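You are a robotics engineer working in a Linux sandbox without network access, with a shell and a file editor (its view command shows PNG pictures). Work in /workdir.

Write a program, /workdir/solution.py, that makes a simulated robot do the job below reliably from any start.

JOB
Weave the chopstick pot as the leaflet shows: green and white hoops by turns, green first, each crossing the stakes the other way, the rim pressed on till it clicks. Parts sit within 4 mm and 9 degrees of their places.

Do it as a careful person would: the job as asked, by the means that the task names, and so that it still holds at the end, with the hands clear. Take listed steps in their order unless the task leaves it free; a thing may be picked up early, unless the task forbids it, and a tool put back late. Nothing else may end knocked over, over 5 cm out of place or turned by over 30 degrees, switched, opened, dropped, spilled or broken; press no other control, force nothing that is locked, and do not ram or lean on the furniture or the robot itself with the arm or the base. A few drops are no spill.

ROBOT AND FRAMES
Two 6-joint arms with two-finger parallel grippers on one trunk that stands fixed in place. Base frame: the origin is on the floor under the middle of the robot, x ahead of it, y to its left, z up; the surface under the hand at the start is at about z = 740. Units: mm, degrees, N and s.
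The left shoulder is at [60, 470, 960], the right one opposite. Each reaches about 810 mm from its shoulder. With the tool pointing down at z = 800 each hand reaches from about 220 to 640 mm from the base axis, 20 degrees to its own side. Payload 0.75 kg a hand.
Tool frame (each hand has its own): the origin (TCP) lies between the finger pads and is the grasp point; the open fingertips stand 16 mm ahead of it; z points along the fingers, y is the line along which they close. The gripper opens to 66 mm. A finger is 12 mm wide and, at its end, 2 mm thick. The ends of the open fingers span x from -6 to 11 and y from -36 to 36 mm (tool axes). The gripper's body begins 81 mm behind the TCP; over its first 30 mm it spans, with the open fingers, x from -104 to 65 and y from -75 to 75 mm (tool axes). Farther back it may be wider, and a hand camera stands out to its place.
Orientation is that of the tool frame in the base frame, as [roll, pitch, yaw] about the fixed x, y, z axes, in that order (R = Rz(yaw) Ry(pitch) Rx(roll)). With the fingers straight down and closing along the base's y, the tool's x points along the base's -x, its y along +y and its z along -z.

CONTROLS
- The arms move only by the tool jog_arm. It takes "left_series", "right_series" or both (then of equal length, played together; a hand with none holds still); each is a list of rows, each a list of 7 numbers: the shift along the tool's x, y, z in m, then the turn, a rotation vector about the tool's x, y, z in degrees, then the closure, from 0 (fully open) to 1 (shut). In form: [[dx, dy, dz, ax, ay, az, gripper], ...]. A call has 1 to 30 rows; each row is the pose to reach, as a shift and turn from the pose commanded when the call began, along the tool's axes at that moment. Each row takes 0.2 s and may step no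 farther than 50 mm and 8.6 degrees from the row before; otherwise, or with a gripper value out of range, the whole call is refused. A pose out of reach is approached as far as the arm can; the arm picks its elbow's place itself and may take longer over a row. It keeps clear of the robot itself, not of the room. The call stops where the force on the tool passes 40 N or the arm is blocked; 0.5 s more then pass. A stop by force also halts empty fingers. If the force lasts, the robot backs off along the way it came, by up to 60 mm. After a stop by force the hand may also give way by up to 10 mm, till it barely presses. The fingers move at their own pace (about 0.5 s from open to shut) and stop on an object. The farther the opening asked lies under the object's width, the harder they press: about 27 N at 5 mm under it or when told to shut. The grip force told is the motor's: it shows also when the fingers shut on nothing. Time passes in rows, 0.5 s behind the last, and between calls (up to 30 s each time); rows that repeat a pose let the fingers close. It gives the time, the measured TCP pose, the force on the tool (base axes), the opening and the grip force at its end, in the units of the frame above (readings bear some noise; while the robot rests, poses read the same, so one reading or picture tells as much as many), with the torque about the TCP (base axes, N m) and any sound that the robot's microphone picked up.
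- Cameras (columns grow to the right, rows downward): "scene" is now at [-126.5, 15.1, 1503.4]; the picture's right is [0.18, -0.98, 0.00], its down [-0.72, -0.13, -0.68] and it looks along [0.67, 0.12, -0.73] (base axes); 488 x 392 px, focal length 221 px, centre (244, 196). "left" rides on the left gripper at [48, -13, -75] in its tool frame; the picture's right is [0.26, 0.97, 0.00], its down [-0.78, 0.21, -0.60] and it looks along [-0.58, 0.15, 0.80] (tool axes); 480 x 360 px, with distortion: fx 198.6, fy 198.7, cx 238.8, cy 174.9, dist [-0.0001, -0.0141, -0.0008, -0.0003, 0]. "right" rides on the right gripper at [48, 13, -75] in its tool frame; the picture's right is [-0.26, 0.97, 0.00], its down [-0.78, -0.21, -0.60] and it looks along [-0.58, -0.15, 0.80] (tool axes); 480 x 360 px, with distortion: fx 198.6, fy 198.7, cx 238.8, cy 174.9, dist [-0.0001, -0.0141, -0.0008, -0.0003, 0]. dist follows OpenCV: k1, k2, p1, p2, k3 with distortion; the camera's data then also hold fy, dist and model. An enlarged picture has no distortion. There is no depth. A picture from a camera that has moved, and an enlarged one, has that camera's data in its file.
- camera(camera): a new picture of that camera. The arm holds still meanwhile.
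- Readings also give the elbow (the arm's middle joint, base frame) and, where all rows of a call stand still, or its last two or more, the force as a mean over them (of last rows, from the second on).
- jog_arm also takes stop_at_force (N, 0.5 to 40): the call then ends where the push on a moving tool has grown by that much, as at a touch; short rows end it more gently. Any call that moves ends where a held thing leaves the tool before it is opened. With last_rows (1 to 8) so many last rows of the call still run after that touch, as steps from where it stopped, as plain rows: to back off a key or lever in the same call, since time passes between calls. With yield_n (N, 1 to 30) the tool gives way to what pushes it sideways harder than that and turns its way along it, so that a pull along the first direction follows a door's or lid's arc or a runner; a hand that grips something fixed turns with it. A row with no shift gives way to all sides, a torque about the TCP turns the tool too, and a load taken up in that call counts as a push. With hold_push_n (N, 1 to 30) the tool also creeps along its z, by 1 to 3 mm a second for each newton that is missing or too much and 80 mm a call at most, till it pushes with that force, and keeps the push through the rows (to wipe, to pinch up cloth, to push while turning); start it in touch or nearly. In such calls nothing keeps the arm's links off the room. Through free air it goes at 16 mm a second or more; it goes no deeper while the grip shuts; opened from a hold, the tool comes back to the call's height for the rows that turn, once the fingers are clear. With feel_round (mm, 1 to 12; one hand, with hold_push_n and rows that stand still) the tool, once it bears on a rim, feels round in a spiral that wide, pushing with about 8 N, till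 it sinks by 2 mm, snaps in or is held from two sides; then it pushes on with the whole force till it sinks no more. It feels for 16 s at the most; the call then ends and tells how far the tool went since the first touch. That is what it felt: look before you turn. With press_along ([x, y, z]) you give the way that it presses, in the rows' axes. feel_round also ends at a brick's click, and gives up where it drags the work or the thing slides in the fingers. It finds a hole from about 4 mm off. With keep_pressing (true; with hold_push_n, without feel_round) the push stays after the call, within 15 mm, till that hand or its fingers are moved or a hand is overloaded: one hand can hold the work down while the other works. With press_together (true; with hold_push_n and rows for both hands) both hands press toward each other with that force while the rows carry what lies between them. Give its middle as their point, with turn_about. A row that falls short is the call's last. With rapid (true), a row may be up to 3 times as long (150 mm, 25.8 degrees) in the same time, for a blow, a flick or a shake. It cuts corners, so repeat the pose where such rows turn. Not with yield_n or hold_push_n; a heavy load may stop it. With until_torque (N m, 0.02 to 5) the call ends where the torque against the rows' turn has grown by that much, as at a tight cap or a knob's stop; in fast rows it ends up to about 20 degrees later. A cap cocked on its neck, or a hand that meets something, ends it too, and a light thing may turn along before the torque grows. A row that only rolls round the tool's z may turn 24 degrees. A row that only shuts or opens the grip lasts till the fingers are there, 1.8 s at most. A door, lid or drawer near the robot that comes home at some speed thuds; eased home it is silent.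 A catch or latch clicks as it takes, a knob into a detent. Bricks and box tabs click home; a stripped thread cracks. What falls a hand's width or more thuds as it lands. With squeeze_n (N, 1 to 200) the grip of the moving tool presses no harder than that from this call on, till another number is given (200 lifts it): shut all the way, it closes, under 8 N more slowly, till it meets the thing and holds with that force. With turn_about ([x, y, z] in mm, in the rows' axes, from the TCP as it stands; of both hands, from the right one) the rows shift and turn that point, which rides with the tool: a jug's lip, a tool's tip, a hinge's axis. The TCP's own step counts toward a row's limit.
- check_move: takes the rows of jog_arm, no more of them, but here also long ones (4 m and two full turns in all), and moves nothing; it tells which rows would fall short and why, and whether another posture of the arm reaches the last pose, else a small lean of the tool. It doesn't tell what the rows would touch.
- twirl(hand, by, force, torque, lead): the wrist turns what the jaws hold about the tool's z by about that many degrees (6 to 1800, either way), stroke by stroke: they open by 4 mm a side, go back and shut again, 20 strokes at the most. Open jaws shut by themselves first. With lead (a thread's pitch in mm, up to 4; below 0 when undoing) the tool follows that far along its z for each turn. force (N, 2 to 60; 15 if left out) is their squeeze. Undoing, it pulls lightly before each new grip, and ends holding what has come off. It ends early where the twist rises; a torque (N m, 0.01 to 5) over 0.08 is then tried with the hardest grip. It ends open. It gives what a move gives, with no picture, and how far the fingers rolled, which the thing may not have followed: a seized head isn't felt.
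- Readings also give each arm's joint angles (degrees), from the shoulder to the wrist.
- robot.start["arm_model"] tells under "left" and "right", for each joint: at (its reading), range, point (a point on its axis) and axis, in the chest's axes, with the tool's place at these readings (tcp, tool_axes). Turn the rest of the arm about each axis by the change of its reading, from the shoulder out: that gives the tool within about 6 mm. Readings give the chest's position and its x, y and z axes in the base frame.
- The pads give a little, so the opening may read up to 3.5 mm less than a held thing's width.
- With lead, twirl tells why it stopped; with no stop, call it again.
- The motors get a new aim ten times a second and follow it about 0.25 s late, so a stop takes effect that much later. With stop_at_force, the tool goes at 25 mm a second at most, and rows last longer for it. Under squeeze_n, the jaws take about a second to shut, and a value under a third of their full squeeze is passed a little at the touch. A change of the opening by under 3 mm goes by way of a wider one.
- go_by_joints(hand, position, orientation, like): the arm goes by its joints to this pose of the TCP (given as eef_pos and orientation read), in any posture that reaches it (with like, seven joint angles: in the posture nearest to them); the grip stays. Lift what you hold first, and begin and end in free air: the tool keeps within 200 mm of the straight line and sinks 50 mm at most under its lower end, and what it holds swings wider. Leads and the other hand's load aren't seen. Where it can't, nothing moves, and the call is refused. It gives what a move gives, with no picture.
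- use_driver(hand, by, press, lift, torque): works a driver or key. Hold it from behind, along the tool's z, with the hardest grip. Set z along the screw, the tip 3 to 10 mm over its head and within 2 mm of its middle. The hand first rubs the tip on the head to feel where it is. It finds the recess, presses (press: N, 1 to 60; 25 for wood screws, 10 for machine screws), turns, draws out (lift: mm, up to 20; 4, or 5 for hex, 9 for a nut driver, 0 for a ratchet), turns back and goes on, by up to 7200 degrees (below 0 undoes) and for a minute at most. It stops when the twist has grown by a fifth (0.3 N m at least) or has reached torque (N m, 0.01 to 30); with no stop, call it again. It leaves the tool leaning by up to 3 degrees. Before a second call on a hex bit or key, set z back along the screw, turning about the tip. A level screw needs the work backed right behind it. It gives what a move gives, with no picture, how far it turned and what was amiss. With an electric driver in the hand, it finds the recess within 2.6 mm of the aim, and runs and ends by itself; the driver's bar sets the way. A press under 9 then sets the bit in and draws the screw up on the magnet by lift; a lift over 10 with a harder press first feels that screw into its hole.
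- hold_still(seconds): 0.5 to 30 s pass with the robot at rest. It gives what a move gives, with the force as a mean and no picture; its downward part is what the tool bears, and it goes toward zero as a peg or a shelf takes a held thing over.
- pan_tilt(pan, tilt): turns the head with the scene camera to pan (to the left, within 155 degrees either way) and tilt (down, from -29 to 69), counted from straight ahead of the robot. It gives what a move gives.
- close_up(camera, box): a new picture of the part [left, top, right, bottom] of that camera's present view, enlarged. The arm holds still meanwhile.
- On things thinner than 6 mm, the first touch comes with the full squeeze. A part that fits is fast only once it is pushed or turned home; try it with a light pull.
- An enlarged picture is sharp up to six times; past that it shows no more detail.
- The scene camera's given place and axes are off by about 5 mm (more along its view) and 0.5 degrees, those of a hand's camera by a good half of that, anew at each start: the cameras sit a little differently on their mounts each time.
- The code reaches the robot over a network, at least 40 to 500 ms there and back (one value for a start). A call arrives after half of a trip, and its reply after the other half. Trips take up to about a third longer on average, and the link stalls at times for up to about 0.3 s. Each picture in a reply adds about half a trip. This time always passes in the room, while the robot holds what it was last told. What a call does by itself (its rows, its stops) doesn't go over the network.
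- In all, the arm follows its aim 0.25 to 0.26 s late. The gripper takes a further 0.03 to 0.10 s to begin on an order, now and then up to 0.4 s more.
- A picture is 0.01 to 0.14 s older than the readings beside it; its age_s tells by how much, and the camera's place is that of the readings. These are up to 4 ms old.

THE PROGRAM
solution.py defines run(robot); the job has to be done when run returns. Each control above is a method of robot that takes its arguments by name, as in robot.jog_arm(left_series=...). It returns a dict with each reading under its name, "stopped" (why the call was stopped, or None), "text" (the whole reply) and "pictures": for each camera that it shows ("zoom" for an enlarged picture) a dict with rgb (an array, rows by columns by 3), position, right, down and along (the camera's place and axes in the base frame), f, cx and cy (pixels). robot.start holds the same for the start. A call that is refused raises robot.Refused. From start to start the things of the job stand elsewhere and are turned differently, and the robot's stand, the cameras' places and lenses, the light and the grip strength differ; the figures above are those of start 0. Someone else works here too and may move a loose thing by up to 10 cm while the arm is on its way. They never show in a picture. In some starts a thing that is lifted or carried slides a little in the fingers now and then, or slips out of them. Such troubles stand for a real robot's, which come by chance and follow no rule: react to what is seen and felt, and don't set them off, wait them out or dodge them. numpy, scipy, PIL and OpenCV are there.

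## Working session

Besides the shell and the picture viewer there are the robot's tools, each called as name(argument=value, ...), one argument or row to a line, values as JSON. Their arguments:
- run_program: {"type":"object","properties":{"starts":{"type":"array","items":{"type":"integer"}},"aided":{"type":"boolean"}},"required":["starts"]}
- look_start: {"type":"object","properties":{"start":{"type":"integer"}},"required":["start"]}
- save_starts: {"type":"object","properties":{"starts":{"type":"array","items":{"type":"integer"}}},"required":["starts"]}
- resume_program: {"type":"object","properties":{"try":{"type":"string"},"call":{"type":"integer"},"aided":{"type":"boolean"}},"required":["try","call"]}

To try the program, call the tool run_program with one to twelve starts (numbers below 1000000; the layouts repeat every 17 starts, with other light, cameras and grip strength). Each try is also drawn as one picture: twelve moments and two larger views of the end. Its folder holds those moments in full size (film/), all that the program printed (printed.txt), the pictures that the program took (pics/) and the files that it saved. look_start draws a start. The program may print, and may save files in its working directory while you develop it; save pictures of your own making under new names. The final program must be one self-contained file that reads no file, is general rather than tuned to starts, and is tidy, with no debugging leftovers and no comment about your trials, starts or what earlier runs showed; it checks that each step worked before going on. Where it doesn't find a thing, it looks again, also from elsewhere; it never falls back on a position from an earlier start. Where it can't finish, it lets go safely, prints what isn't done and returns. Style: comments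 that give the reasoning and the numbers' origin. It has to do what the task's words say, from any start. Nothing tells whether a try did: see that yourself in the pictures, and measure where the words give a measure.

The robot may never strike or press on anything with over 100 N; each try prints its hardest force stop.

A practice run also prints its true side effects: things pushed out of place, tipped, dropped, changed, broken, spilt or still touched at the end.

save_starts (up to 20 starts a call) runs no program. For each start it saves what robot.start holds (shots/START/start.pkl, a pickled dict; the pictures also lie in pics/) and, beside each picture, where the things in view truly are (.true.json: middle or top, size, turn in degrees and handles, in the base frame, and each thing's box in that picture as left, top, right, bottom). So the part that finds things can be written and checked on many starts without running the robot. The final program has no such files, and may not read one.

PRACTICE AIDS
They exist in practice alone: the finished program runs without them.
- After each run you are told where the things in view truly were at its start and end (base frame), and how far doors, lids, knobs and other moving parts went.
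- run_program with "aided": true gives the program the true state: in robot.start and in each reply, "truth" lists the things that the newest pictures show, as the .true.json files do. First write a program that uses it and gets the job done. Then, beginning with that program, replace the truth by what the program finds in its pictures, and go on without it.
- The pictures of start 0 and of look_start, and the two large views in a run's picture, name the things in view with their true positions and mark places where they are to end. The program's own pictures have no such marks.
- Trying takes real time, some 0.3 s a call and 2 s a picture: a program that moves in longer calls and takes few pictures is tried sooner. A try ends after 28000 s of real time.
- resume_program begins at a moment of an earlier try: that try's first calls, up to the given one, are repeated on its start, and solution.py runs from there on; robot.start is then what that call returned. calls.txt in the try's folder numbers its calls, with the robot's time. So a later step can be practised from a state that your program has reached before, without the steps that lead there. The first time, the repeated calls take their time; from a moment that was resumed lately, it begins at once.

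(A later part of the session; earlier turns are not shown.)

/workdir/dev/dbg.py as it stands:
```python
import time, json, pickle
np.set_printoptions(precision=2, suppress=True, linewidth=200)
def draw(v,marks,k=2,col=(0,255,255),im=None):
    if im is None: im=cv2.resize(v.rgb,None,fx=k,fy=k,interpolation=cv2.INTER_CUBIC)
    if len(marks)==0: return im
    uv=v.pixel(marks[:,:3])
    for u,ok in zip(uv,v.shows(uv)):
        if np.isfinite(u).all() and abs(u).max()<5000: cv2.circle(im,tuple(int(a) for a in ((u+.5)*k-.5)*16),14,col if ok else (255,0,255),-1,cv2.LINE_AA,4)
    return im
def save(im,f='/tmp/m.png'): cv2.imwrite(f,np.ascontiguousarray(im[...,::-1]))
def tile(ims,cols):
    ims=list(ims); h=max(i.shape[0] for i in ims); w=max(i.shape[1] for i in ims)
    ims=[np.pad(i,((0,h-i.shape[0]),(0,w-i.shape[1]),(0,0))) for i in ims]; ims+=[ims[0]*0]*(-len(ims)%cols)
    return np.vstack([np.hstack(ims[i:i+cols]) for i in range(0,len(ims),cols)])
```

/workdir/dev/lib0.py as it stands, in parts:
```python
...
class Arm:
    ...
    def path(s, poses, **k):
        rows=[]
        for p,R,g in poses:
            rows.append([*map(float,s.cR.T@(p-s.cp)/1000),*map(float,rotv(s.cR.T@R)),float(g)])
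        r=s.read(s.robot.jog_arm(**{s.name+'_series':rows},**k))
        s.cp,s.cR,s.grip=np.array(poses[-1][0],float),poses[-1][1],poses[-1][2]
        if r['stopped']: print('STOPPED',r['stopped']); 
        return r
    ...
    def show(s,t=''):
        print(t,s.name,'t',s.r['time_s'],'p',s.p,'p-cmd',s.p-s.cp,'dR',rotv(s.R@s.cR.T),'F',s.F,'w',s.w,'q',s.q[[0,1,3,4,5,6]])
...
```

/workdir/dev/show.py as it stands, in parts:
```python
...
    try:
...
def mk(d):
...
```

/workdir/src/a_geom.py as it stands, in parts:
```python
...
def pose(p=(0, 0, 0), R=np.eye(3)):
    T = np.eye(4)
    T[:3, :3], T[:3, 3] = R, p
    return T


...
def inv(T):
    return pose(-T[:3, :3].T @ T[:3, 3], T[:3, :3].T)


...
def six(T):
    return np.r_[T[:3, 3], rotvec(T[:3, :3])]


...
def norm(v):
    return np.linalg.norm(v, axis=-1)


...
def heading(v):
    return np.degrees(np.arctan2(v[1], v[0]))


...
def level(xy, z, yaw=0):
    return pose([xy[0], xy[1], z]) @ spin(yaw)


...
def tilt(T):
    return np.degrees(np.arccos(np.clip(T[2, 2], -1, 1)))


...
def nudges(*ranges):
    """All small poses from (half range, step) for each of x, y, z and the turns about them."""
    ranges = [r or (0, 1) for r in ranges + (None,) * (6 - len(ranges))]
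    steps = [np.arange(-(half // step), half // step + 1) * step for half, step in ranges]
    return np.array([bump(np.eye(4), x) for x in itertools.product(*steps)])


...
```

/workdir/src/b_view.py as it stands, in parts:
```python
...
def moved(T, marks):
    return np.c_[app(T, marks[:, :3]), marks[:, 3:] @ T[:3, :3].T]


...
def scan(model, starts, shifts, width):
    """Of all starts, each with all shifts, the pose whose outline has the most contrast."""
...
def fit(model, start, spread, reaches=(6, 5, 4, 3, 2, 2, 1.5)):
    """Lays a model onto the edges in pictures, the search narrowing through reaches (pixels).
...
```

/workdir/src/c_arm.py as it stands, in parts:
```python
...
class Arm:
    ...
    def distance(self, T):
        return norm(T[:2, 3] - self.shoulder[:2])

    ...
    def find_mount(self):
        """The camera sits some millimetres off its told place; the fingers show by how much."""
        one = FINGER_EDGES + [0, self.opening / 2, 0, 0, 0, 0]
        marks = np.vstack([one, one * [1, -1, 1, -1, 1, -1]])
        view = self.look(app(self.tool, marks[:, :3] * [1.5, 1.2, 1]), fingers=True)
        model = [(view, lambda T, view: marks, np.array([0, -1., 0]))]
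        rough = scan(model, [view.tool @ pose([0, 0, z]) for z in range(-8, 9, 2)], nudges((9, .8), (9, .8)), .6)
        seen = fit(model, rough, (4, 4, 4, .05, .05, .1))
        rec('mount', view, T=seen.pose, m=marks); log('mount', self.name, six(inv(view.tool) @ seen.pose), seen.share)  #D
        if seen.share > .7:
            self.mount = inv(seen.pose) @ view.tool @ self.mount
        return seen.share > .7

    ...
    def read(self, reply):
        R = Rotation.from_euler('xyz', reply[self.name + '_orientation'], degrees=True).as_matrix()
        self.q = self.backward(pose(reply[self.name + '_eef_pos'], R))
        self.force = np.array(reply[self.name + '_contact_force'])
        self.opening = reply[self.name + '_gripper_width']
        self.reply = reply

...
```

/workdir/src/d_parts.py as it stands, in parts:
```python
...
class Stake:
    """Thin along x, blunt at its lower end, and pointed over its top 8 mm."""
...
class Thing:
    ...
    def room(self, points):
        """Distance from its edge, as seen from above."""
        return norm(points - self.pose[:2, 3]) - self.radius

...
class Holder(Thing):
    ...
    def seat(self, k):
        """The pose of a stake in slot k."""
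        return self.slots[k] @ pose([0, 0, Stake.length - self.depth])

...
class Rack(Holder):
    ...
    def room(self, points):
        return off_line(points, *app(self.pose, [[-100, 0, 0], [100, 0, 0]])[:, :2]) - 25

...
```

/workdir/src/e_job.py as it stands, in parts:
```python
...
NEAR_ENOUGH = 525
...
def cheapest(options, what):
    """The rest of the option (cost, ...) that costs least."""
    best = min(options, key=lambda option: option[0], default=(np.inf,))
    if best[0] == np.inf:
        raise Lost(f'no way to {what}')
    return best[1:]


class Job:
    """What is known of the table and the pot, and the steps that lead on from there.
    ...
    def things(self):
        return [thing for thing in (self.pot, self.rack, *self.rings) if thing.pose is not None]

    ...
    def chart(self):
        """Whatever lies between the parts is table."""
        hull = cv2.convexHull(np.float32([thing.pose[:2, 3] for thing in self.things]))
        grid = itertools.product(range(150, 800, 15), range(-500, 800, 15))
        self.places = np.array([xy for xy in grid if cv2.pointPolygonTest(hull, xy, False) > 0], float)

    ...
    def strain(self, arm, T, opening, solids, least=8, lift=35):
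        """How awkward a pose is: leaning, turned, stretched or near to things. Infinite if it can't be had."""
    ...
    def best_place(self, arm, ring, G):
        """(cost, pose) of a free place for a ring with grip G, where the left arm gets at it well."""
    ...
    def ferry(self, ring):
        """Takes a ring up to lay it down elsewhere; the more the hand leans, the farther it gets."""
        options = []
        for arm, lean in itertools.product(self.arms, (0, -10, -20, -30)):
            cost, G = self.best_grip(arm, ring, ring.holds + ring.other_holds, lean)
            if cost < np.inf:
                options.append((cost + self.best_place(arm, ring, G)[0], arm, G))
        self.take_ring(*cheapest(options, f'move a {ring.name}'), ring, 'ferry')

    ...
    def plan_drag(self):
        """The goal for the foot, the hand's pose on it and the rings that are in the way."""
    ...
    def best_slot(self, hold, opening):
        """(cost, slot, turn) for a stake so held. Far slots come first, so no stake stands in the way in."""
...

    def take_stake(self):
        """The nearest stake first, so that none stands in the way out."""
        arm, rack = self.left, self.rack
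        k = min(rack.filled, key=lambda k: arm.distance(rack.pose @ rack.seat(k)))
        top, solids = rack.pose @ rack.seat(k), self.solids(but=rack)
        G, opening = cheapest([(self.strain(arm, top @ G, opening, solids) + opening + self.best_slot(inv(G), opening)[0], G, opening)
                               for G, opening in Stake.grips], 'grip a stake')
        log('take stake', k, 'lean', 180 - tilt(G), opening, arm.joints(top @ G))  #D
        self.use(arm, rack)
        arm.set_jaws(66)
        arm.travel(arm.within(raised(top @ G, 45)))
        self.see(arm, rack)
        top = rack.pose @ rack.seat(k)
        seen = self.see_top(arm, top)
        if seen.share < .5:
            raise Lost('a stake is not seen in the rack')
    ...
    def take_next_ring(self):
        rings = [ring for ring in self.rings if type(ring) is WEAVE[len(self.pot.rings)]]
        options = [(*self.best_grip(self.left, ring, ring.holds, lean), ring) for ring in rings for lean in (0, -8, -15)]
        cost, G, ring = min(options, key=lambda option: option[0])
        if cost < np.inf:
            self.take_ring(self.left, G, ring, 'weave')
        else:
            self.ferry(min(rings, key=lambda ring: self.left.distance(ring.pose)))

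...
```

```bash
        for force, side in itertools.product((12, 22, 32), (1, -1)):
            top = level(app(pot.pose, [0, 0, pot.tips])[:2], pot.pose[2, 3] + pot.tips + 8, arm.bearing(pot.pose))
            T = grip_at(top @ pose([15 * side, 0, 0]), 0, 0, 0)
            arm.travel(raised(T, 10), 0)
            arm.trim(raised(T, 10))
            rec('rim', arm.look(app(top, circle(55, 0))), T=top)  #D
            arm.move(raised(T, -4), step=4, free=False)
            log('  touch', six(inv(T) @ arm.tool), arm.force)  #D
            arm.press(force)
            log('  press', force, side, six(inv(T) @ arm.tool), arm.force)  #D
            arm.move(raised(T, 12), step=6, free=False)
        arm.travel(arm.vantage(pot.pose @ pose([0, 0, 70]), 240, lean=-20))  #D
        rec('woven', arm.look(pot.around(20)), thing=copy.deepcopy(pot))  #D
        self.clicked = True


def run(robot):
    job = Job(robot)
    job = resume(job, robot)  #D
    troubles = 0
    while not job.clicked and troubles < 4:
        try:
            checkpoint(job)  #D
            job.step()
        except Trouble as trouble:
            log('TROUBLE', trouble)  #D
            print(trouble)
            troubles += 1
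            job.surveyed = job.surveyed and not isinstance(trouble, Lost)
    for arm in job.arms:
        arm.park()
EOF
python3 - <<'EOF'
s=open('/workdir/src/e_job.py').read()
s=s.replace("        arm.travel(goal(20), aloft[2, 3] if False else 0) if False else arm.move(*arm.lane(goal(20), aloft[2, 3])[::-1], goal(20))\n","        arm.move(*arm.lane(goal(20), aloft[2, 3])[::-1], goal(20))\n")
open('/workdir/src/e_job.py','w').write(s)
s=open('/workdir/src/c_arm.py').read()
s=s.replace('''    def load(self, force):''','''    def load(self, force, q):''').replace("app(self.forward(q), TIP), self.q)[1][2]","app(self.forward(q), TIP), q)[1][2]").replace("self.q + self.load(force) * t","self.q + self.load(force, self.q) * t")
open('/workdir/src/c_arm.py','w').write(s)
s=open('/workdir/src/d_parts.py').read()
s=s.replace('''        views = [arm.look(app(T, box(20, 20, -self.length) + [0, 0, 0] * np.ones((4, 1))).tolist() + [app(T, [0, 0, -35]).tolist()]),
                 arm.look(app(T, self.end + [0, 0, 8]))]''','''        views = [arm.look(app(T, [*box(20, 20, -self.length), [0, 0, -35]])), arm.look(app(T, self.end + [0, 0, 8]))]''')
open('/workdir/src/d_parts.py','w').write(s)
EOF
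cat > dev/rec.py <<'EOF'
import os, traceback
REC=[]; CALLS=[0]; NOW=[0.]; STOP_AFTER=None; RESUME=None
_LOG=open('log.txt','w')
def log(*a):
    print('%4d %5.0f'%(CALLS[0],NOW[0]),*[round(float(x),2) if isinstance(x,(float,np.floating)) else x for x in a],file=_LOG,flush=True)
_RECF=open('rec.pk','wb')
def rec(tag,v=None,**k):
    d=dict(tag=tag,call=CALLS[0],**k)
    if 'thing' in d: d['kind']=type(d['thing']).__name__; t=d.pop('thing'); d['state']=dict(pose=t.pose,filled=getattr(t,'filled',None),rings=[type(r).__name__ for r in getattr(t,'rings',[])])
    if v is not None: d.update(png=cv2.imencode('.png',v.rgb)[1],f=v.f,centre=v.centre,pose=v.pose,q=v.q,tool=v.tool,hidden=cv2.imencode('.png',v.hidden)[1])
    pickle.dump(d,_RECF); _RECF.flush()
def note(arm):
    r=arm.reply; extra={k:v for k,v in r.items() if 'sound' in k or 'hear' in k}
    lines=[l for l in r['text'].split('\n') if any(w in l.lower() for w in ('sound','click','thud','heard'))]
    if r['stopped'] or lines or extra: log('  !!',arm.name,r['stopped'],lines,extra)
class Counted:
    def __init__(s,robot): s._r=robot; s.start=robot.start; s.Refused=robot.Refused
    def __getattr__(s,n):
        f=getattr(s._r,n)
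        def g(**k):
            r=f(**k); CALLS[0]+=1; NOW[0]=r.get('time_s',NOW[0]); return r
        return g
def _pack(x,seen):
    if type(x).__name__=='Counted': return ('robot',)
    if type(x).__name__ in ('Job','Arm','Pot','Rack','Green','White','Rim','Stake'):
        if id(x) in seen: return ('ref',id(x))
        seen.add(id(x)); return ('obj',id(x),type(x).__name__,{k:_pack(v,seen) for k,v in x.__dict__.items() if k!='reply'})
    if type(x) in (list,tuple): return ('seq',type(x).__name__,[_pack(v,seen) for v in x])
    return ('val',x)
def _unpack(p,robot,objs):
    if p[0]=='robot': return robot
    if p[0]=='ref': return objs[p[1]]
    if p[0]=='obj':
        o=objs[p[1]]=object.__new__(globals()[p[2]])
        for k,v in p[3].items(): setattr(o,k,_unpack(v,robot,objs))
        return o
    if p[0]=='seq': return {'list':list,'tuple':tuple}[p[1]](_unpack(v,robot,objs) for v in p[2])
    return p[1]
class Enough(Exception): pass
def checkpoint(job):
    os.makedirs('cp',exist_ok=True); pickle.dump(_pack(job,set()),open('cp/%d.pkl'%CALLS[0],'wb')); log('--- step')
    if STOP_AFTER and STOP_AFTER(job): raise Enough
def make(robot):
    robot=Counted(robot)
    if not RESUME: return Job(robot)
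    CALLS[0]=RESUME[1]; job=_unpack(pickle.load(open('/workdir/runs/%s/cp/%d.pkl'%RESUME,'rb')),robot,{})
    for arm in job.arms: arm.reply=robot.start
    return job
EOF
sed -i 's/^    job = Job(robot)$/    job = Job(robot)  #F/; s/^    job = resume(job, robot)  #D/    job = make(robot)  #D/' src/e_job.py
cat > dev/tail.py <<'EOF'
_run=run
def run(robot):
    try: _run(robot)
    except Enough: pass
    except Exception: log(traceback.format_exc()); print(traceback.format_exc()[-600:])
    print('calls',CALLS[0],'time',NOW[0])
EOF
cat > build.sh <<'EOF'
#!/bin/bash
# dev build; extra python lines as arguments
cd /workdir
( cat src/a_geom.py src/b_view.py src/c_arm.py src/d_parts.py dev/dbg.py dev/rec.py; grep -v '#F$' src/e_job.py; cat dev/tail.py; for l in "$@"; do echo "$l"; done ) > solution.py
python3 -m py_compile solution.py
EOF
chmod +x build.sh
cat > dev/show.py <<'EOF'
import sys,glob
def log(*a): pass
def rec(*a,**k): pass
def note(*a): pass
for f in ('a_geom','b_view','c_arm','d_parts','e_job'): exec(open(f'/workdir/src/{f}.py').read())
exec(open('/workdir/dev/dbg.py').read())
def load(run):
    out=[]; f=open(glob.glob(f'/workdir/runs/{run}*/rec.pk')[0],'rb')
    try:
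        while 1: out.append(pickle.load(f))
    except (EOFError,pickle.UnpicklingError): return out
def mk(d):
    R=d['pose'][:3,:3]; rgb=d['rgb'] if 'rgb' in d else cv2.imdecode(d['png'],-1)
    v=View(dict(rgb=rgb,f=d['f'],cx=d['centre'][0]+.5,cy=d['centre'][1]+.5,position=d['pose'][:3,3],right=R[:,0],down=R[:,1],along=R[:,2]))
    v.hidden=cv2.imdecode(d['hidden'],-1) if 'png' in d else np.unpackbits(d['hidden'])[:v.hidden.size].reshape(v.hidden.shape).copy(); v.q=d.get('q'); v.tool=d.get('tool'); return v
def thing_of(d):
    K=globals()[d['kind']]; t=K()
    if 'state' in d:
        t.pose=d['state']['pose']
        if d['state']['filled'] is not None: t.filled=d['state']['filled']
        if K is Pot: t.rings=[globals()[r]() for r in d['state']['rings']]
    return t
def label(im,t): cv2.putText(im,str(t),(4,16),0,.5,(255,255,0),1,cv2.LINE_AA); return im
def pic(d,k=1,marks=True):
    v=mk(d); im=cv2.resize(v.rgb,None,fx=k,fy=k,interpolation=cv2.INTER_CUBIC); T=d.get('T')
    if marks and T is not None:
        if 'm' in d: draw(v,moved(T,d['m']),k,im=im)
        elif d.get('kind')=='Stake': draw(v,moved(T,Stake.shape.outline(T,v)[::2]),k,im=im)
        elif 'kind' in d:
            for vv,mo,_ in thing_of(d).model(v,T): draw(vv,moved(T,mo(T,vv)),k,im=im)
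    return label(im,'%s %s %s %.2f'%(d['call'],d['tag'],d.get('kind',''),d.get('share',0)))
if __name__=='__main__' and len(sys.argv)>2:
    R=load(sys.argv[1]); sel=eval('lambda d,c,t,k:'+sys.argv[2]); a=sys.argv[3:]+[None]*3
    ds=[d for d in R if sel(d,d['call'],d['tag'],d.get('kind'))]; print(len(ds))
    save(tile([pic(d,float(a[1] or 1),a[2]!='0') for d in ds[:16]],int(a[0] or 4)))
EOF
./build.sh; echo ok
```

```text
ok
```

```bash
cd /workdir; cat > dev/plan_test.py <<'EOF'
exec(open('/workdir/dev/show.py').read().split("if __name__")[0])
import pickle
sys.path.insert(0,'/workdir/dev'); from layouts import things
class Fake: pass
def setup(s,seed=0):
    rng=np.random.default_rng(seed+s*100); r=Fake(); r.start=pickle.load(open(f'/workdir/shots/{s}/start.pkl','rb'))
    J=Job(r); th=things(s); st=np.array([t['centre'] for t in th if 'stake' in t['name']])
    f=[t for t in th if 'foot' in t['name']][0]; J.pot.pose=level(f['centre'],766,f['yaw']+rng.uniform(0,45))
    J.rack.pose=level(st.mean(0),770,heading(st[-1]-st[0]))
    hs=sorted([t for t in th if 'hoop' in t['name']],key=lambda t:-t['centre'][1])
    for i,t in enumerate(hs):
        h=(Green if i<4 else White)(); h.pose=level(t['centre'],h.top,rng.uniform(0,90)); J.rings.append(h)
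    mid=np.mean([t['centre'][:2] for t in hs[4:]],0)
    for K in (White,Rim):
        while 1:
            p=mid+rng.uniform([-20,-200],[200,100])
            if all(t.room(p)>62 for t in J.things) and norm(p-J.right.shoulder[:2])<640: break
        h=K(); h.pose=level(p,h.top,rng.uniform(0,90)); J.rings.append(h)
    J.chart(); return J
def simulate(s,seed=0):
    J=setup(s,seed); out=[]; L=J.left
    def take_ring(arm,G,ring,purpose):
        J.rings.remove(ring); lean=round(180-tilt(G))
        if purpose=='ferry':
            c,T=J.best_place(arm,ring,G); ring.pose=T; J.rings.append(ring); out.append(f'{ring.name[0]}{arm.name[0].upper()}{lean}>{L.distance(T):.0f}')
        else:
            n=len(J.pot.rings); c=min(J.strain(arm,J.pot.pose@level((0,0),143,t)@G,10,J.solids(J.pot),lift=25) for t in range(45*n,45*n+360,max(ring.period,30)))
            J.pot.rings.append(ring); out.append(f'[{ring.name[0]}{lean}:{c:.0f}]')
    J.take_ring=take_ring
    try:
        while L.distance(J.pot.pose)>NEAR_ENOUGH:
            t=time.time(); goal,T,bl=J.plan_drag(); J.corridor=J.pot.pose[:2,3].copy(),goal
            if bl: J.ferry(bl[0]); continue
            out.append(f'drag{norm(goal-J.pot.pose[:2,3]):.0f}/{180-tilt(T):.0f}({time.time()-t:.1f}s)'); J.pot.pose[:2,3]=goal; J.corridor=None
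        out.append('pot%.0f'%L.distance(J.pot.pose))
        while J.rack.filled:
            k,G,o=J.best_stake(); c,j,turn=J.best_slot(inv(G),o); J.rack.filled.remove(k); J.pot.filled.add(j)
            out.append(f'{j}'+('w' if o>10 else '')+(f'/{180-tilt(G):.0f}' if tilt(G)<179 else ''))
        for i in range(30):
            if len(J.pot.rings)==9: break
            J.take_next_ring()
    except Trouble as e: out.append('FAIL '+str(e))
    print(s,' '.join(out),flush=True)
if __name__=='__main__':
    for s in (eval(sys.argv[1]) if len(sys.argv)>1 else range(17)): simulate(s,int(sys.argv[2]) if len(sys.argv)>2 else 0)
EOF
python3 - <<'EOF'
s=open('/workdir/src/e_job.py').read()
old=s[s.index("    def take_stake(self):"):s.index("        log('take stake'")]
new='''    def best_stake(self):
        """(slot in the rack, grip, opening). The nearest comes first, so no stake stands in the way out."""
        arm, rack, solids = self.left, self.rack, self.solids(but=self.rack)
        k = min(rack.filled, key=lambda k: arm.distance(rack.pose @ rack.seat(k)))
        return cheapest([(self.strain(arm, rack.pose @ rack.seat(k) @ G, opening, solids) + opening
                          + self.best_slot(inv(G), opening)[0], k, G, opening)
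                         for G, opening in Stake.grips], 'grip a stake')

    def take_stake(self):
        arm, rack = self.left, self.rack
        k, G, opening = self.best_stake()
        top = rack.pose @ rack.seat(k)
'''
open('/workdir/src/e_job.py','w').write(s.replace(old,new))
EOF
time python3 dev/plan_test.py
```

```text
0 drag47/0(0.9s) pot505 5 4 6 3 7 2 0 1 [g0:1] [w0:3] [g0:0] [w15:18] [g0:1] wR0>559 [w0:3] [g0:0] wR0>559 [w0:3] rR0>559 [r0:1]
1 drag99/0(0.8s) pot495 5 6 4 7 3 0 2 1 [g0:0] wR0>616 [w8:11] [g0:0] wR0>621 [w8:11] [g0:0] wR0>616 [w8:11] gL20>414 [g0:0] wR0>616 [w0:3] rR0>616 [r8:9]
2 drag79/0(1.7s) pot497 2 3 1 4 0 5 7 6 [g0:3] [w0:1] [g0:2] wR0>594 [w8:8] [g0:3] wR0>580 wL0>321 [w0:1] [g0:2] wR0>580 wL0>321 [w0:1] rR0>594 [r0:1]
3 pot481 7 6 0 5 1 4 2 3 [g0:2] [w0:2] [g0:2] [w0:2] [g0:1] wR0>541 [w0:1] [g0:1] wR0>537 [w0:1] rR0>537 [r0:1]
4 pot473 7 0 6 1 5 2 4 3 [g0:1] [w15:18] [g0:1] wR0>608 [w0:3] [g0:1] wR0>608 [w0:3] [g0:0] wR0>608 [w0:3] rR0>608 [r0:1]
5 gL0>381 drag170/10(0.7s) pot502 0 1 7 2 6 3 5/9 4/18 [g0:1] [w0:1] [g0:1] wR0>533 [w0:1] [g0:2] wR0>533 [w0:2] [g0:1] wR0>533 [w0:1] rR0>533 [r0:0]
6 drag128/0(0.8s) pot494 3 4 2 5 1 6 0 7/9 [g0:1] [w15:18] [g0:1] wR0>540 [w0:2] [g0:1] wR0>540 [w0:2] [g0:1] wR0>561 [w0:2] rR0>540 [r0:0]
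7 pot523 0 1 7 2 6 3 5 4 [g0:2] [w15:16] [g0:2] wR0>546 [w0:1] [g0:2] wR0>546 [w0:1] [g0:2] wR0>546 [w0:1] rR0>546 [r0:0]
8 pot458 3 4 2 5 1 6 0 7 [g0:1] [w0:2] [g0:1] [w0:2] [g0:1] wR0>527 [w0:2] [g0:1] wR0>527 [w0:2] rR0>533 [r0:0]
9 gL0>411 drag158/15(0.7s) pot498 1 0 2 7 3 6/9 4w/24 5w/24 [g0:0] wR0>636 [w15:18] [g0:1] wR0>615 [w0:2] [g0:1] wR0>615 [w15:18] [g0:1] wR0>636 [w15:18] rR0>615 [r0:1]
10 drag33/0(0.8s) pot505 4 5 3 6 2 7 1 0 [g0:1] [w8:10] [g0:2] [w15:17] [g0:2] wR0>563 [w0:1] [g0:2] wR0>563 [w0:1] rR0>563 [r0:1]
11 gL0>591 FAIL no way to move a green hoop
12 drag146/15(0.7s) pot496 6 7 5 0 4 1 3 2w/24 [g0:2] [w8:8] [g0:2] wR0>626 [w0:0] [g0:2] wR0>626 [w0:0] [g0:3] wR0>626 [w0:0] rR0>626 [r0:0]
13 drag125/10(0.8s) pot496 1 2 0 3 7 4 6 5 [g0:1] [w15:18] [g0:1] wR0>621 [w0:2] [g0:1] wR0>621 [w0:2] [g0:2] wR0>621 [w8:11] rR0>621 [r8:9]
14 drag54/0(0.8s) pot495 5 6 4 7 3 0 2 1 [g0:0] [w8:11] [g0:0] wR0>608 [w0:3] [g0:0] wR0>608 [w0:3] [g0:0] wR0>608 [w8:11] rR0>608 [r8:8]
15 pot482 3 4 2 5 1 6 0 7 [g0:1] [w8:11] [g0:0] [w0:2] [g0:1] wR0>539 [w0:3] FAIL no way to move a green hoop
16 pot491 7 0 6 1 5 2 4 3 [g0:0] [w0:2] [g0:1] [w0:3] [g0:1] wR0>466 [w0:2] [g0:1] wR0>474 [w0:3] [r0:1]
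real	2m46.476s
user	2m41.440s
sys	0m0.497s
```

```bash
cd /workdir; sed -i 's/for ring in rings for lean in (0, -8, -15)\]/for ring in rings for lean in (0, -8, -15, 8, 15)]/; s/itertools.product(self.arms, (0, -10, -20, -30))/itertools.product(self.arms, (0, -10, -20, -30, 15))/' src/e_job.py; python3 dev/plan_test.py [15]; ./build.sh "STOP_AFTER=lambda job: len(job.pot.filled)>=2"
```

```text
15 pot482 3 4 2 5 1 6 0 7 [g0:1] [w8:11] [g0:0] [w0:2] [g0:1] wR0>539 [w0:3] [g15:20] wR0>539 [w0:2] rR0>539 [r0:1]
```

run_program(
  starts=[3,5],
)

```text
start 3: the program ran to its end; ended at 124 s after 62 calls; force stops 0; side effects: none; picture: runs/015_start3/film.png
truly, at the start (base frame, mm): wooden pot foot middle [465.0, 210.0, 753.0], turned 4.0 degrees; bamboo stake middle [331.0, 222.0, 821.0], turned -115.0 degrees; bamboo stake middle [321.0, 200.0, 821.0], turned -115.0 degrees; bamboo stake middle [307.0, 172.0, 821.0], turned -115.0 degrees; bamboo stake middle [297.0, 149.0, 821.0], turned -115.0 degrees; bamboo stake middle [284.0, 121.0, 821.0], turned -115.0 degrees; bamboo stake middle [273.0, 99.0, 821.0], turned -115.0 degrees; bamboo stake middle [262.0, 73.0, 821.0], turned -115.0 degrees; bamboo stake middle [248.0, 45.0, 821.0], turned -115.0 degrees; strap hoop middle [260.0, 345.0, 747.0], turned -77.0 degrees; strap hoop middle [293.0, -44.0, 747.0], turned -84.0 degrees; strap hoop middle [310.0, 471.0, 747.0], turned 74.0 degrees; strap hoop middle [274.0, -171.0, 747.0], turned -36.0 degrees; strap hoop middle [450.0, 367.0, 747.0], turned 12.0 degrees; strap hoop middle [412.0, -49.0, 747.0], turned 170.0 degrees; strap hoop middle [575.0, 571.0, 747.0], turned -77.0 degrees
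truly, at the end (base frame, mm): wooden pot foot middle [465.0, 210.0, 753.0], turned 4.0 degrees; bamboo stake middle [331.0, 222.0, 821.0], turned -115.0 degrees; bamboo stake middle [321.0, 200.0, 821.0], turned -115.0 degrees; bamboo stake middle [307.0, 172.0, 821.0], turned -115.0 degrees; bamboo stake middle [297.0, 149.0, 821.0], turned -115.0 degrees; bamboo stake middle [284.0, 121.0, 821.0], turned -115.0 degrees; bamboo stake middle [273.0, 99.0, 821.0], turned -115.0 degrees; bamboo stake middle [262.0, 73.0, 821.0], turned -115.0 degrees; bamboo stake middle [248.0, 45.0, 821.0], turned -115.0 degrees; strap hoop middle [260.0, 345.0, 747.0], turned -77.0 degrees; strap hoop middle [293.0, -44.0, 747.0], turned -84.0 degrees; strap hoop middle [310.0, 471.0, 747.0], turned 74.0 degrees; strap hoop middle [274.0, -171.0, 747.0], turned -36.0 degrees; strap hoop middle [450.0, 367.0, 747.0], turned 12.0 degrees; strap hoop middle [412.0, -49.0, 747.0], turned 170.0 degrees; strap hoop middle [575.0, 571.0, 747.0], turned -77.0 degrees
found no white hoop
found no white hoop
found no white hoop
found no white hoop
calls 62 time 124.0

start 5: the program ran to its end; ended at 110 s after 62 calls; force stops 0; side effects: none; picture: runs/015_start5/film.png
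truly, at the start (base frame, mm): wooden pot foot middle [582.0, 120.0, 753.0], turned -68.0 degrees; bamboo stake middle [445.0, 201.0, 821.0], turned -92.0 degrees; bamboo stake middle [444.0, 176.0, 821.0], turned -92.0 degrees; bamboo stake middle [443.0, 145.0, 821.0], turned -92.0 degrees; bamboo stake middle [442.0, 120.0, 821.0], turned -92.0 degrees; bamboo stake middle [441.0, 89.0, 821.0], turned -92.0 degrees; bamboo stake middle [441.0, 64.0, 821.0], turned -92.0 degrees; bamboo stake middle [440.0, 36.0, 821.0], turned -92.0 degrees; bamboo stake middle [439.0, 5.0, 821.0], turned -92.0 degrees; strap hoop middle [354.0, 283.0, 747.0], turned -88.0 degrees; strap hoop middle [320.0, 0.0, 747.0], turned -63.0 degrees; strap hoop middle [327.0, 408.0, 747.0], turned 79.0 degrees; strap hoop middle [335.0, -292.0, 747.0], turned 54.0 degrees; strap hoop middle [532.0, 367.0, 747.0], turned 155.0 degrees; strap hoop middle [446.0, -115.0, 747.0], turned -14.0 degrees; strap hoop middle [493.0, 499.0, 747.0], turned -46.0 degrees
truly, at the end (base frame, mm): wooden pot foot middle [582.0, 120.0, 753.0], turned -68.0 degrees; bamboo stake middle [445.0, 201.0, 821.0], turned -92.0 degrees; bamboo stake middle [444.0, 176.0, 821.0], turned -92.0 degrees; bamboo stake middle [443.0, 145.0, 821.0], turned -92.0 degrees; bamboo stake middle [442.0, 120.0, 821.0], turned -92.0 degrees; bamboo stake middle [440.0, 36.0, 821.0], turned -92.0 degrees; bamboo stake middle [439.0, 5.0, 821.0], turned -92.0 degrees; strap hoop middle [354.0, 283.0, 747.0], turned -88.0 degrees; strap hoop middle [320.0, 0.0, 747.0], turned -63.0 degrees; strap hoop middle [327.0, 408.0, 747.0], turned 79.0 degrees; strap hoop middle [335.0, -292.0, 747.0], turned 54.0 degrees; strap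 hoop middle [532.0, 367.0, 747.0], turned 155.0 degrees; strap hoop middle [446.0, -115.0, 747.0], turned -14.0 degrees; strap hoop middle [493.0, 499.0, 747.0], turned -46.0 degrees; strap hoop middle [621.0, -287.0, 747.0], turned 103.0 degrees; pot rim middle [603.0, -42.0, 747.0], turned 23.0 degrees
found no white hoop
found no white hoop
found no white hoop
found no white hoop
calls 62 time 109.5
```

```bash
cd /workdir; head -8 runs/015_start3/log.txt;head -5 runs/015_start5/log.txt; python3 dev/show.py 015_start3 'c<17' 4
```

```text
   0     0 --- step
   6    11 mount right [ 8.06  5.68  7.86  0.   -0.   -0.  ] 0.17
   9    18 mount right [ 3.74 -9.3  -0.15 -0.   -0.    0.  ] 0.14
  12    25 mount right [ 7.83 -7.95 -7.6   0.    0.   -0.01] 0.27
  15    31 mount right [ 6.73  5.57  4.42  0.   -0.    0.  ] 0.16
  15    31 TROUBLE found no white hoop
  15    31 --- step
  21    40 mount right [ 8.45  7.03  9.24  0.   -0.   -0.  ] 0.21
   0     0 --- step
   6    10 mount right [ 8.73 -4.68 -5.39  0.   -0.   -0.  ] 0.22
   9    16 mount right [-4.32 -7.99 -7.95 -0.    0.    0.  ] 0.14
  12    22 mount right [ 3.99  6.61  5.64  0.   -0.   -0.  ] 0.23
  15    26 mount right [-0.68  7.7   4.19  0.   -0.   -0.  ] 0.17
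8
```

View /tmp/m.png

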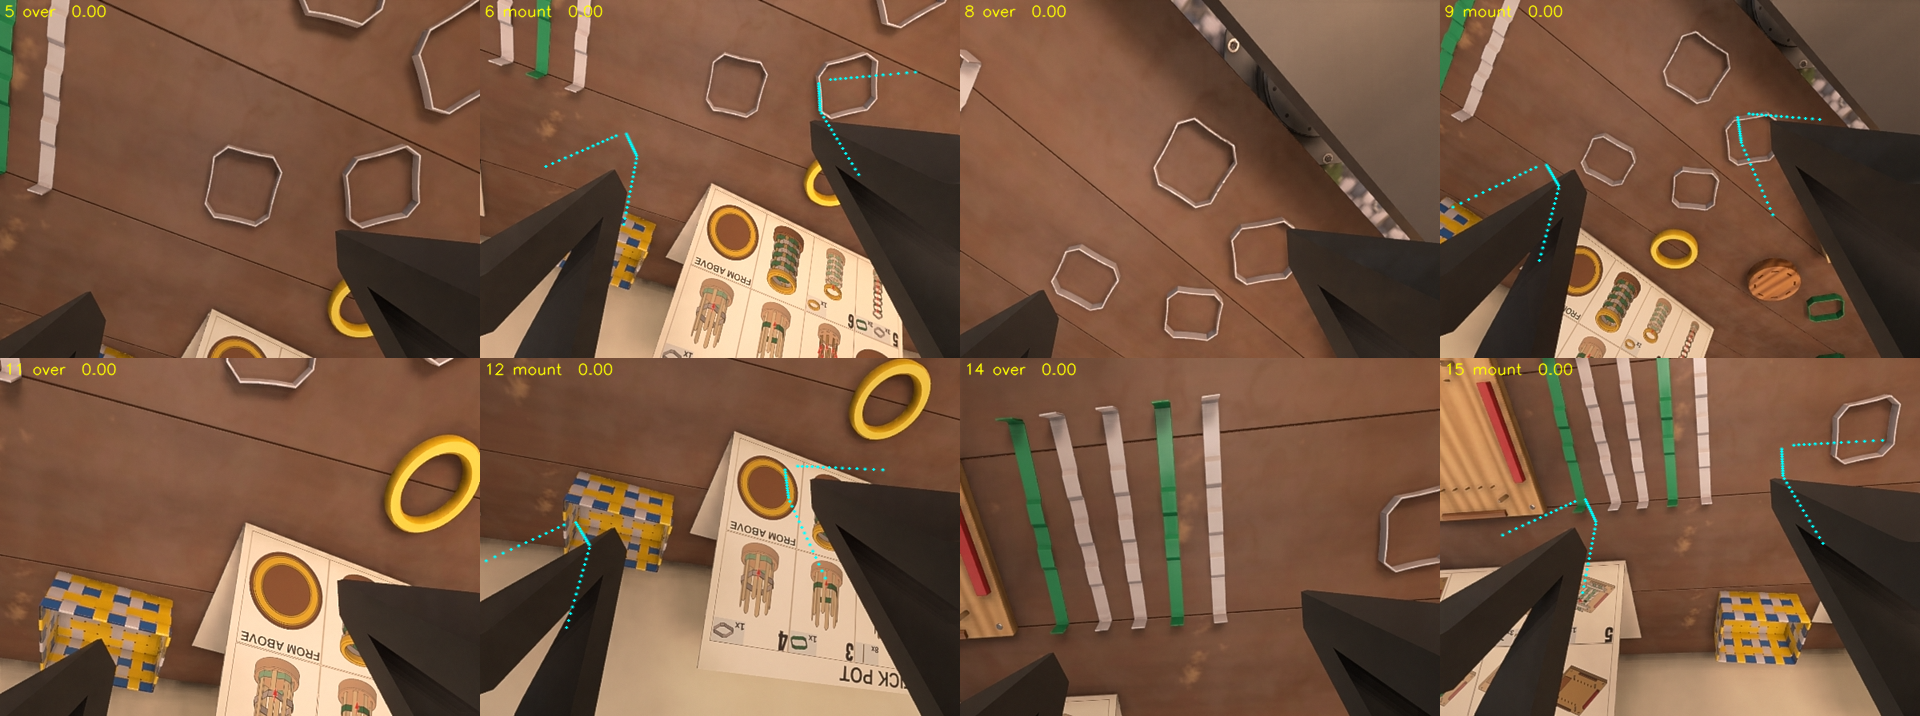

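```bash
cd /workdir; cat > /tmp/t.py <<'EOF'
exec(open('/workdir/dev/show.py').read().split("if __name__")[0])
ims=[]
for run in ('015_start3','015_start5'):
  for d in [d for d in load(run) if d['tag']=='mount'][:4]:
    view=mk(d); marks=d['m']
    model = [(view, lambda T, view: marks, np.array([0, 1., 0]))]
    rough = scan(model, [view.tool @ pose([0, 0, z]) for z in range(-8, 9, 2)], nudges((9, .8), (9, .8)), .6)
    seen = fit(model, rough, (4, 4, 4, .05, .05, .1))
    print(six(inv(view.tool)@rough),six(inv(view.tool)@seen.pose),seen.share)
    ims.append(draw(view,moved(seen.pose,marks),1))
save(tile(ims,4))
EOF
python3 /tmp/t.py; cat dev/fingers.py | head -60
```

```text
[-0.8  0.  -2.   0.   0.   0. ] [-0.61  0.06 -1.36  0.    0.   -0.01] 1.0
[-0.8  0.  -2.   0.   0.   0. ] [-0.62  0.04 -1.32  0.01  0.   -0.02] 1.0
[-0.  0. -2.  0.  0.  0.] [-0.56  0.11 -1.68  0.01  0.   -0.02] 0.9875
[-0.  0. -2.  0.  0.  0.] [-0.59  0.06 -1.4   0.    0.    0.  ] 1.0
[-3.2  0.8  6.   0.   0.   0. ] [-3.15  0.81  6.24 -0.01 -0.    0.03] 0.9875
[-3.2  0.8  6.   0.   0.   0. ] [-3.17  0.78  6.24 -0.   -0.    0.01] 0.9875
[-3.2  0.8  6.   0.   0.   0. ] [-3.08  0.81  6.02 -0.   -0.    0.02] 0.9875
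[-3.2  0.8  6.   0.   0.   0. ] [-3.19  0.79  6.3  -0.   -0.    0.01] 0.975
exec(open('/workdir/dev/show.py').read())
from scipy.optimize import least_squares
def wedge(o,p):
    w,t,a,b,c,e,u,d,z,dz=p; L=28; o=o+e
    r0=np.array([[w,o,z+dz],[w,o+t,z+dz],[-u,o+t,z-dz],[-u,o,z-dz]]); r1=np.array([[w+a*L,o,16-L],[w+a*L,o+t+c*L,16-L],[-u-b*L,o+t+c*L,16-L],[-u-b*L,o+d*L,16-L]])
    return r0,r1
def fmarks(o,p,side):
    r0,r1=wedge(o,p); out=[]
    for sg in (1,-1):
        a,b=r0*[1,sg,1],r1*[1,sg,1]
        for P,Q,n in ((b[1],a[1],14),(a[0],a[3],10),(a[3],b[3],14)):
            out.append(line(P,Q,n) if sg<0 else line(Q,P,n))
    m=np.vstack(out); m[:,3:]*=-1; return m
class Rb: pass
data=[]
for s in range(17):
    st=pickle.load(open(f'shots/{s}/start.pkl','rb')); rb=Rb(); rb.start=st
    for n in ('left','right'):
        A=Arm(rb,n); pic=dict(st['pictures'][n]); v=View(pic); v.centre=v.centre+0; v.pose=A.mount
        data.append([(s,n),[(v,A.opening/2)],A.mount])
def add(s,n,d,o):
    v=mk(d); v.hidden[:]=0; e=[e for e in data if e[0]==(s,n)][0]; v.pose=e[2]; e[1].append((v,o))
zoom=[]
for s in (15,11,4,5,9,13):
    for d in pickle.load(open(f'runs/012_start{s}/rec.pkl','rb')): add(s,d['arm'],d,32.95)
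R=pickle.load(open(f'runs/014_start8/rec.pkl','rb'))
add(8,'left',R[0],32.95); add(8,'left',[d for d in R if d['tag']=='top'][0],11)
R=pickle.load(open(f'runs/011_start3/rec.pkl','rb'))
add(3,'left',R[0],32.95)
for d in R:
    if d['tag']=='rack': add(3,'left',d,11)
for e in data:
    if len(e[1])>1: e[1]=e[1][1:]
p=np.array([7,1.5,.23,.17,.35,0.,3,0,16,0]); X=[]
for key,vs,M in data:
    v,o=vs[0]; T=v.scan(lambda T,v:fmarks(o,p,0),[pose([0,0,z]) for z in (-6,-3,0,3,6)],grid(9,9,.75),-BRIGHT,2); X.append(six(T))
X=np.array(X)
for reach in (5,3,3,2,2,2):
    obs=[[v.edges(moved(bump(np.eye(4),x),fmarks(o,p,0)),reach,-BRIGHT) for v,o in vs] for (key,vs,M),x in zip(data,X)]
    def res(p,i,x):
        key,vs,M=data[i]; T=bump(np.eye(4),x); r=[]
        for (v,o),(uv,n,w) in zip(vs,obs[i]):
            g=((v.pixel(app(T,fmarks(o,p,0)[:,:3]))-uv)*n).sum(1); r.append(np.sqrt(w)*g/(1+(g/1.5)**2)**.25)
        return np.r_[np.concatenate(r),x[:3]/3,x[3:]/.3]
    for it in range(2):
        Hs=np.diag([0,0,0,0,0,0,0,0,0,1.]); gs=Hs@p; keep=[]
        for i in range(len(data)):
            r,J=slope_of(lambda z:res(z[:10],i,z[10:]),np.r_[p,X[i]]); A,B=J[:,:10],J[:,10:]; Bi=np.linalg.pinv(B); Ap=A-B@(Bi@A); Hs+=Ap.T@Ap; gs+=Ap.T@(r-B@(Bi@r)); keep.append((r,A,Bi))
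        dp=-np.linalg.solve(Hs,gs); p=p+dp
        for i,(r,A,Bi) in enumerate(keep): X[i]-=Bi@(r+A@dp)
    print(reach,p.round(3),X.mean(0),X.std(0))
for i,(key,vs,M) in enumerate(data):
    if len(vs)>1: print(key,X[i],np.std(res(p,i,X[i])).round(2))
print(X[::2].mean(0),X[1::2].mean(0))
ims=[]
for i in (6,16,19,30):
    v,o=data[i][1][-1]; ims.append(draw(v,moved(bump(np.eye(4),X[i]),fmarks(o,p,0)))[330:])
save(tile(ims,2))
```

View /tmp/m.png

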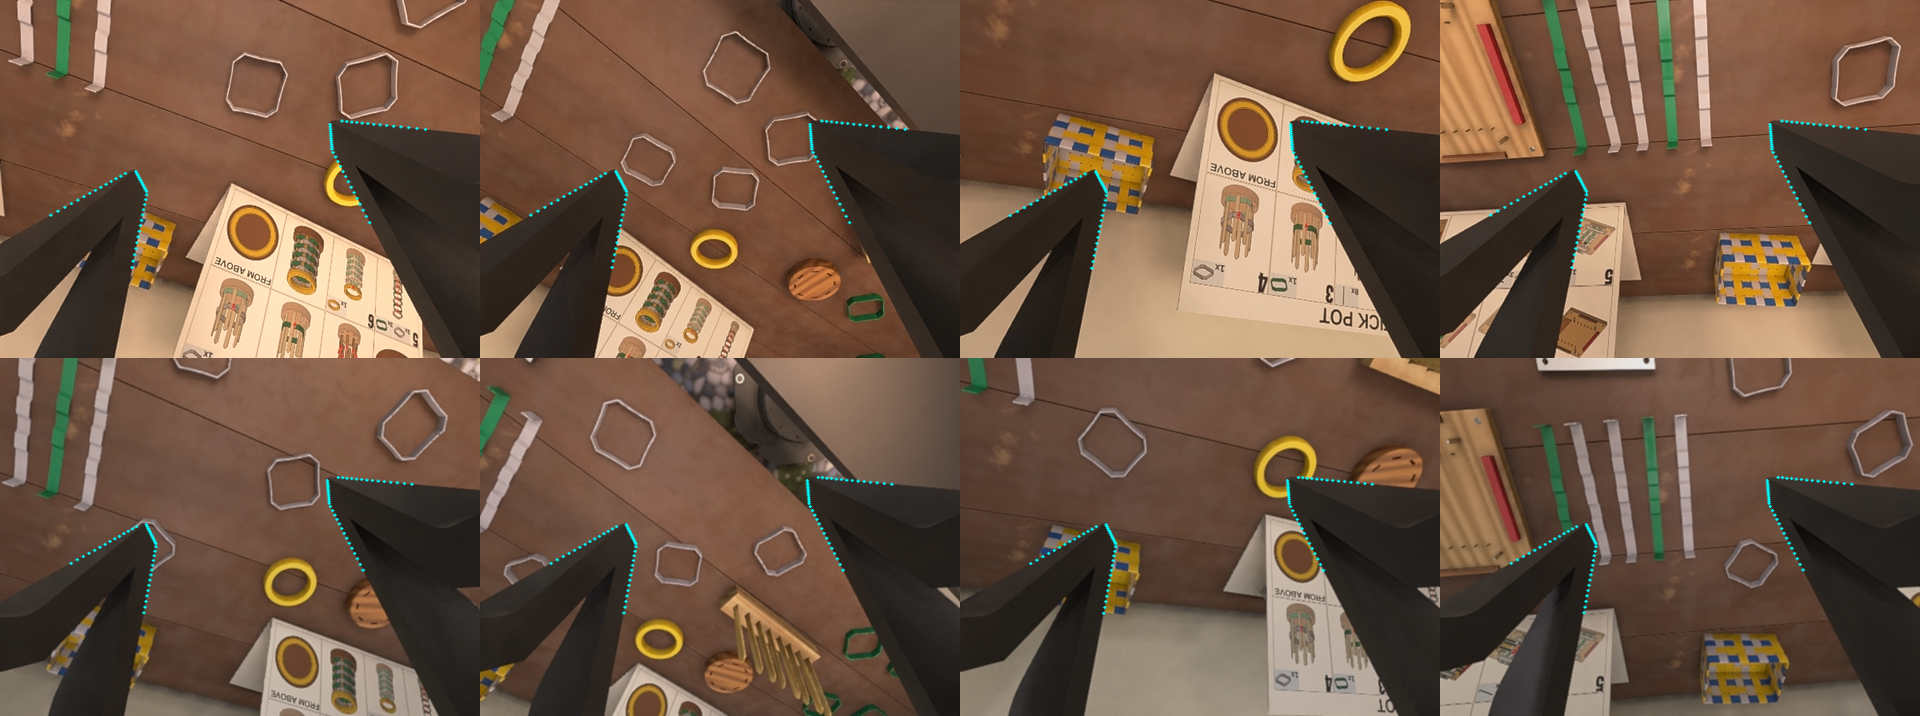

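```bash
cd /workdir; sed -i 's/np.array(\[0, -1., 0\]))\]/np.array([0, 1., 0]))]/' src/c_arm.py; ./build.sh "STOP_AFTER=lambda job: len(job.pot.filled)>=2"
```

```text
(no output)
```

run_program(
  starts=[3,5],
)

```text
start 3: the program ran to its end; ended at 226 s after 70 calls; force stops 0; side effects: none; picture: runs/016_start3/film.png
truly, at the start (base frame, mm): wooden pot foot middle [465.0, 210.0, 753.0], turned 4.0 degrees; bamboo stake middle [331.0, 222.0, 821.0], turned -115.0 degrees; bamboo stake middle [321.0, 200.0, 821.0], turned -115.0 degrees; bamboo stake middle [307.0, 172.0, 821.0], turned -115.0 degrees; bamboo stake middle [297.0, 149.0, 821.0], turned -115.0 degrees; bamboo stake middle [284.0, 121.0, 821.0], turned -115.0 degrees; bamboo stake middle [273.0, 99.0, 821.0], turned -115.0 degrees; bamboo stake middle [262.0, 73.0, 821.0], turned -115.0 degrees; bamboo stake middle [248.0, 45.0, 821.0], turned -115.0 degrees; strap hoop middle [260.0, 345.0, 747.0], turned -77.0 degrees; strap hoop middle [293.0, -44.0, 747.0], turned -84.0 degrees; strap hoop middle [310.0, 471.0, 747.0], turned 74.0 degrees; strap hoop middle [274.0, -171.0, 747.0], turned -36.0 degrees; strap hoop middle [450.0, 367.0, 747.0], turned 12.0 degrees; strap hoop middle [412.0, -49.0, 747.0], turned 170.0 degrees; strap hoop middle [575.0, 571.0, 747.0], turned -77.0 degrees
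truly, at the end (base frame, mm): wooden pot foot middle [465.0, 210.0, 753.0], turned 4.0 degrees; bamboo stake middle [331.0, 222.0, 821.0], turned -115.0 degrees; bamboo stake middle [321.0, 200.0, 821.0], turned -115.0 degrees; bamboo stake middle [307.0, 172.0, 821.0], turned -115.0 degrees; bamboo stake middle [297.0, 149.0, 821.0], turned -115.0 degrees; bamboo stake middle [284.0, 121.0, 821.0], turned -115.0 degrees; bamboo stake middle [273.0, 99.0, 821.0], turned -115.0 degrees; bamboo stake middle [262.0, 73.0, 821.0], turned -115.0 degrees; bamboo stake middle [248.0, 45.0, 821.0], turned -115.0 degrees; strap hoop middle [260.0, 345.0, 747.0], turned -77.0 degrees; strap hoop middle [293.0, -44.0, 747.0], turned -84.0 degrees; strap hoop middle [310.0, 471.0, 747.0], turned 74.0 degrees; strap hoop middle [274.0, -171.0, 747.0], turned -36.0 degrees; strap hoop middle [450.0, 367.0, 747.0], turned 12.0 degrees; strap hoop middle [412.0, -49.0, 747.0], turned 170.0 degrees; strap hoop middle [575.0, 571.0, 747.0], turned -77.0 degrees
no way to grip a stake
no way to grip a stake
no way to grip a stake
no way to grip a stake
calls 70 time 225.3

start 5: the program ran to its end; ended at 104 s after 49 calls; force stops 0; side effects: none; picture: runs/016_start5/film.png
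truly, at the start (base frame, mm): wooden pot foot middle [582.0, 120.0, 753.0], turned -68.0 degrees; bamboo stake middle [445.0, 201.0, 821.0], turned -92.0 degrees; bamboo stake middle [444.0, 176.0, 821.0], turned -92.0 degrees; bamboo stake middle [443.0, 145.0, 821.0], turned -92.0 degrees; bamboo stake middle [442.0, 120.0, 821.0], turned -92.0 degrees; bamboo stake middle [441.0, 89.0, 821.0], turned -92.0 degrees; bamboo stake middle [441.0, 64.0, 821.0], turned -92.0 degrees; bamboo stake middle [440.0, 36.0, 821.0], turned -92.0 degrees; bamboo stake middle [439.0, 5.0, 821.0], turned -92.0 degrees; strap hoop middle [354.0, 283.0, 747.0], turned -88.0 degrees; strap hoop middle [320.0, 0.0, 747.0], turned -63.0 degrees; strap hoop middle [327.0, 408.0, 747.0], turned 79.0 degrees; strap hoop middle [335.0, -292.0, 747.0], turned 54.0 degrees; strap hoop middle [532.0, 367.0, 747.0], turned 155.0 degrees; strap hoop middle [446.0, -115.0, 747.0], turned -14.0 degrees; strap hoop middle [493.0, 499.0, 747.0], turned -46.0 degrees
truly, at the end (base frame, mm): wooden pot foot middle [582.0, 120.0, 753.0], turned -68.0 degrees; bamboo stake middle [445.0, 201.0, 821.0], turned -92.0 degrees; bamboo stake middle [444.0, 176.0, 821.0], turned -92.0 degrees; bamboo stake middle [443.0, 145.0, 821.0], turned -92.0 degrees; bamboo stake middle [442.0, 120.0, 821.0], turned -92.0 degrees; strap hoop middle [354.0, 283.0, 747.0], turned -88.0 degrees; strap hoop middle [320.0, 0.0, 747.0], turned -63.0 degrees; strap hoop middle [327.0, 408.0, 747.0], turned 79.0 degrees; strap hoop middle [335.0, -292.0, 747.0], turned 54.0 degrees; strap hoop middle [532.0, 367.0, 747.0], turned 155.0 degrees; strap hoop middle [446.0, -115.0, 747.0], turned -14.0 degrees; strap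 hoop middle [493.0, 499.0, 747.0], turned -46.0 degrees; strap hoop middle [621.0, -287.0, 747.0], turned 103.0 degrees; pot rim middle [603.0, -42.0, 747.0], turned 23.0 degrees; steel bar middle [325.0, -490.0, 746.0], turned -93.0 degrees; long strap middle [490.0, -483.0, 753.0], turned -90.0 degrees
the white hoop is not where it was
the white hoop is not where it was
the white hoop is not where it was
the white hoop is not where it was
calls 49 time 104.4
```

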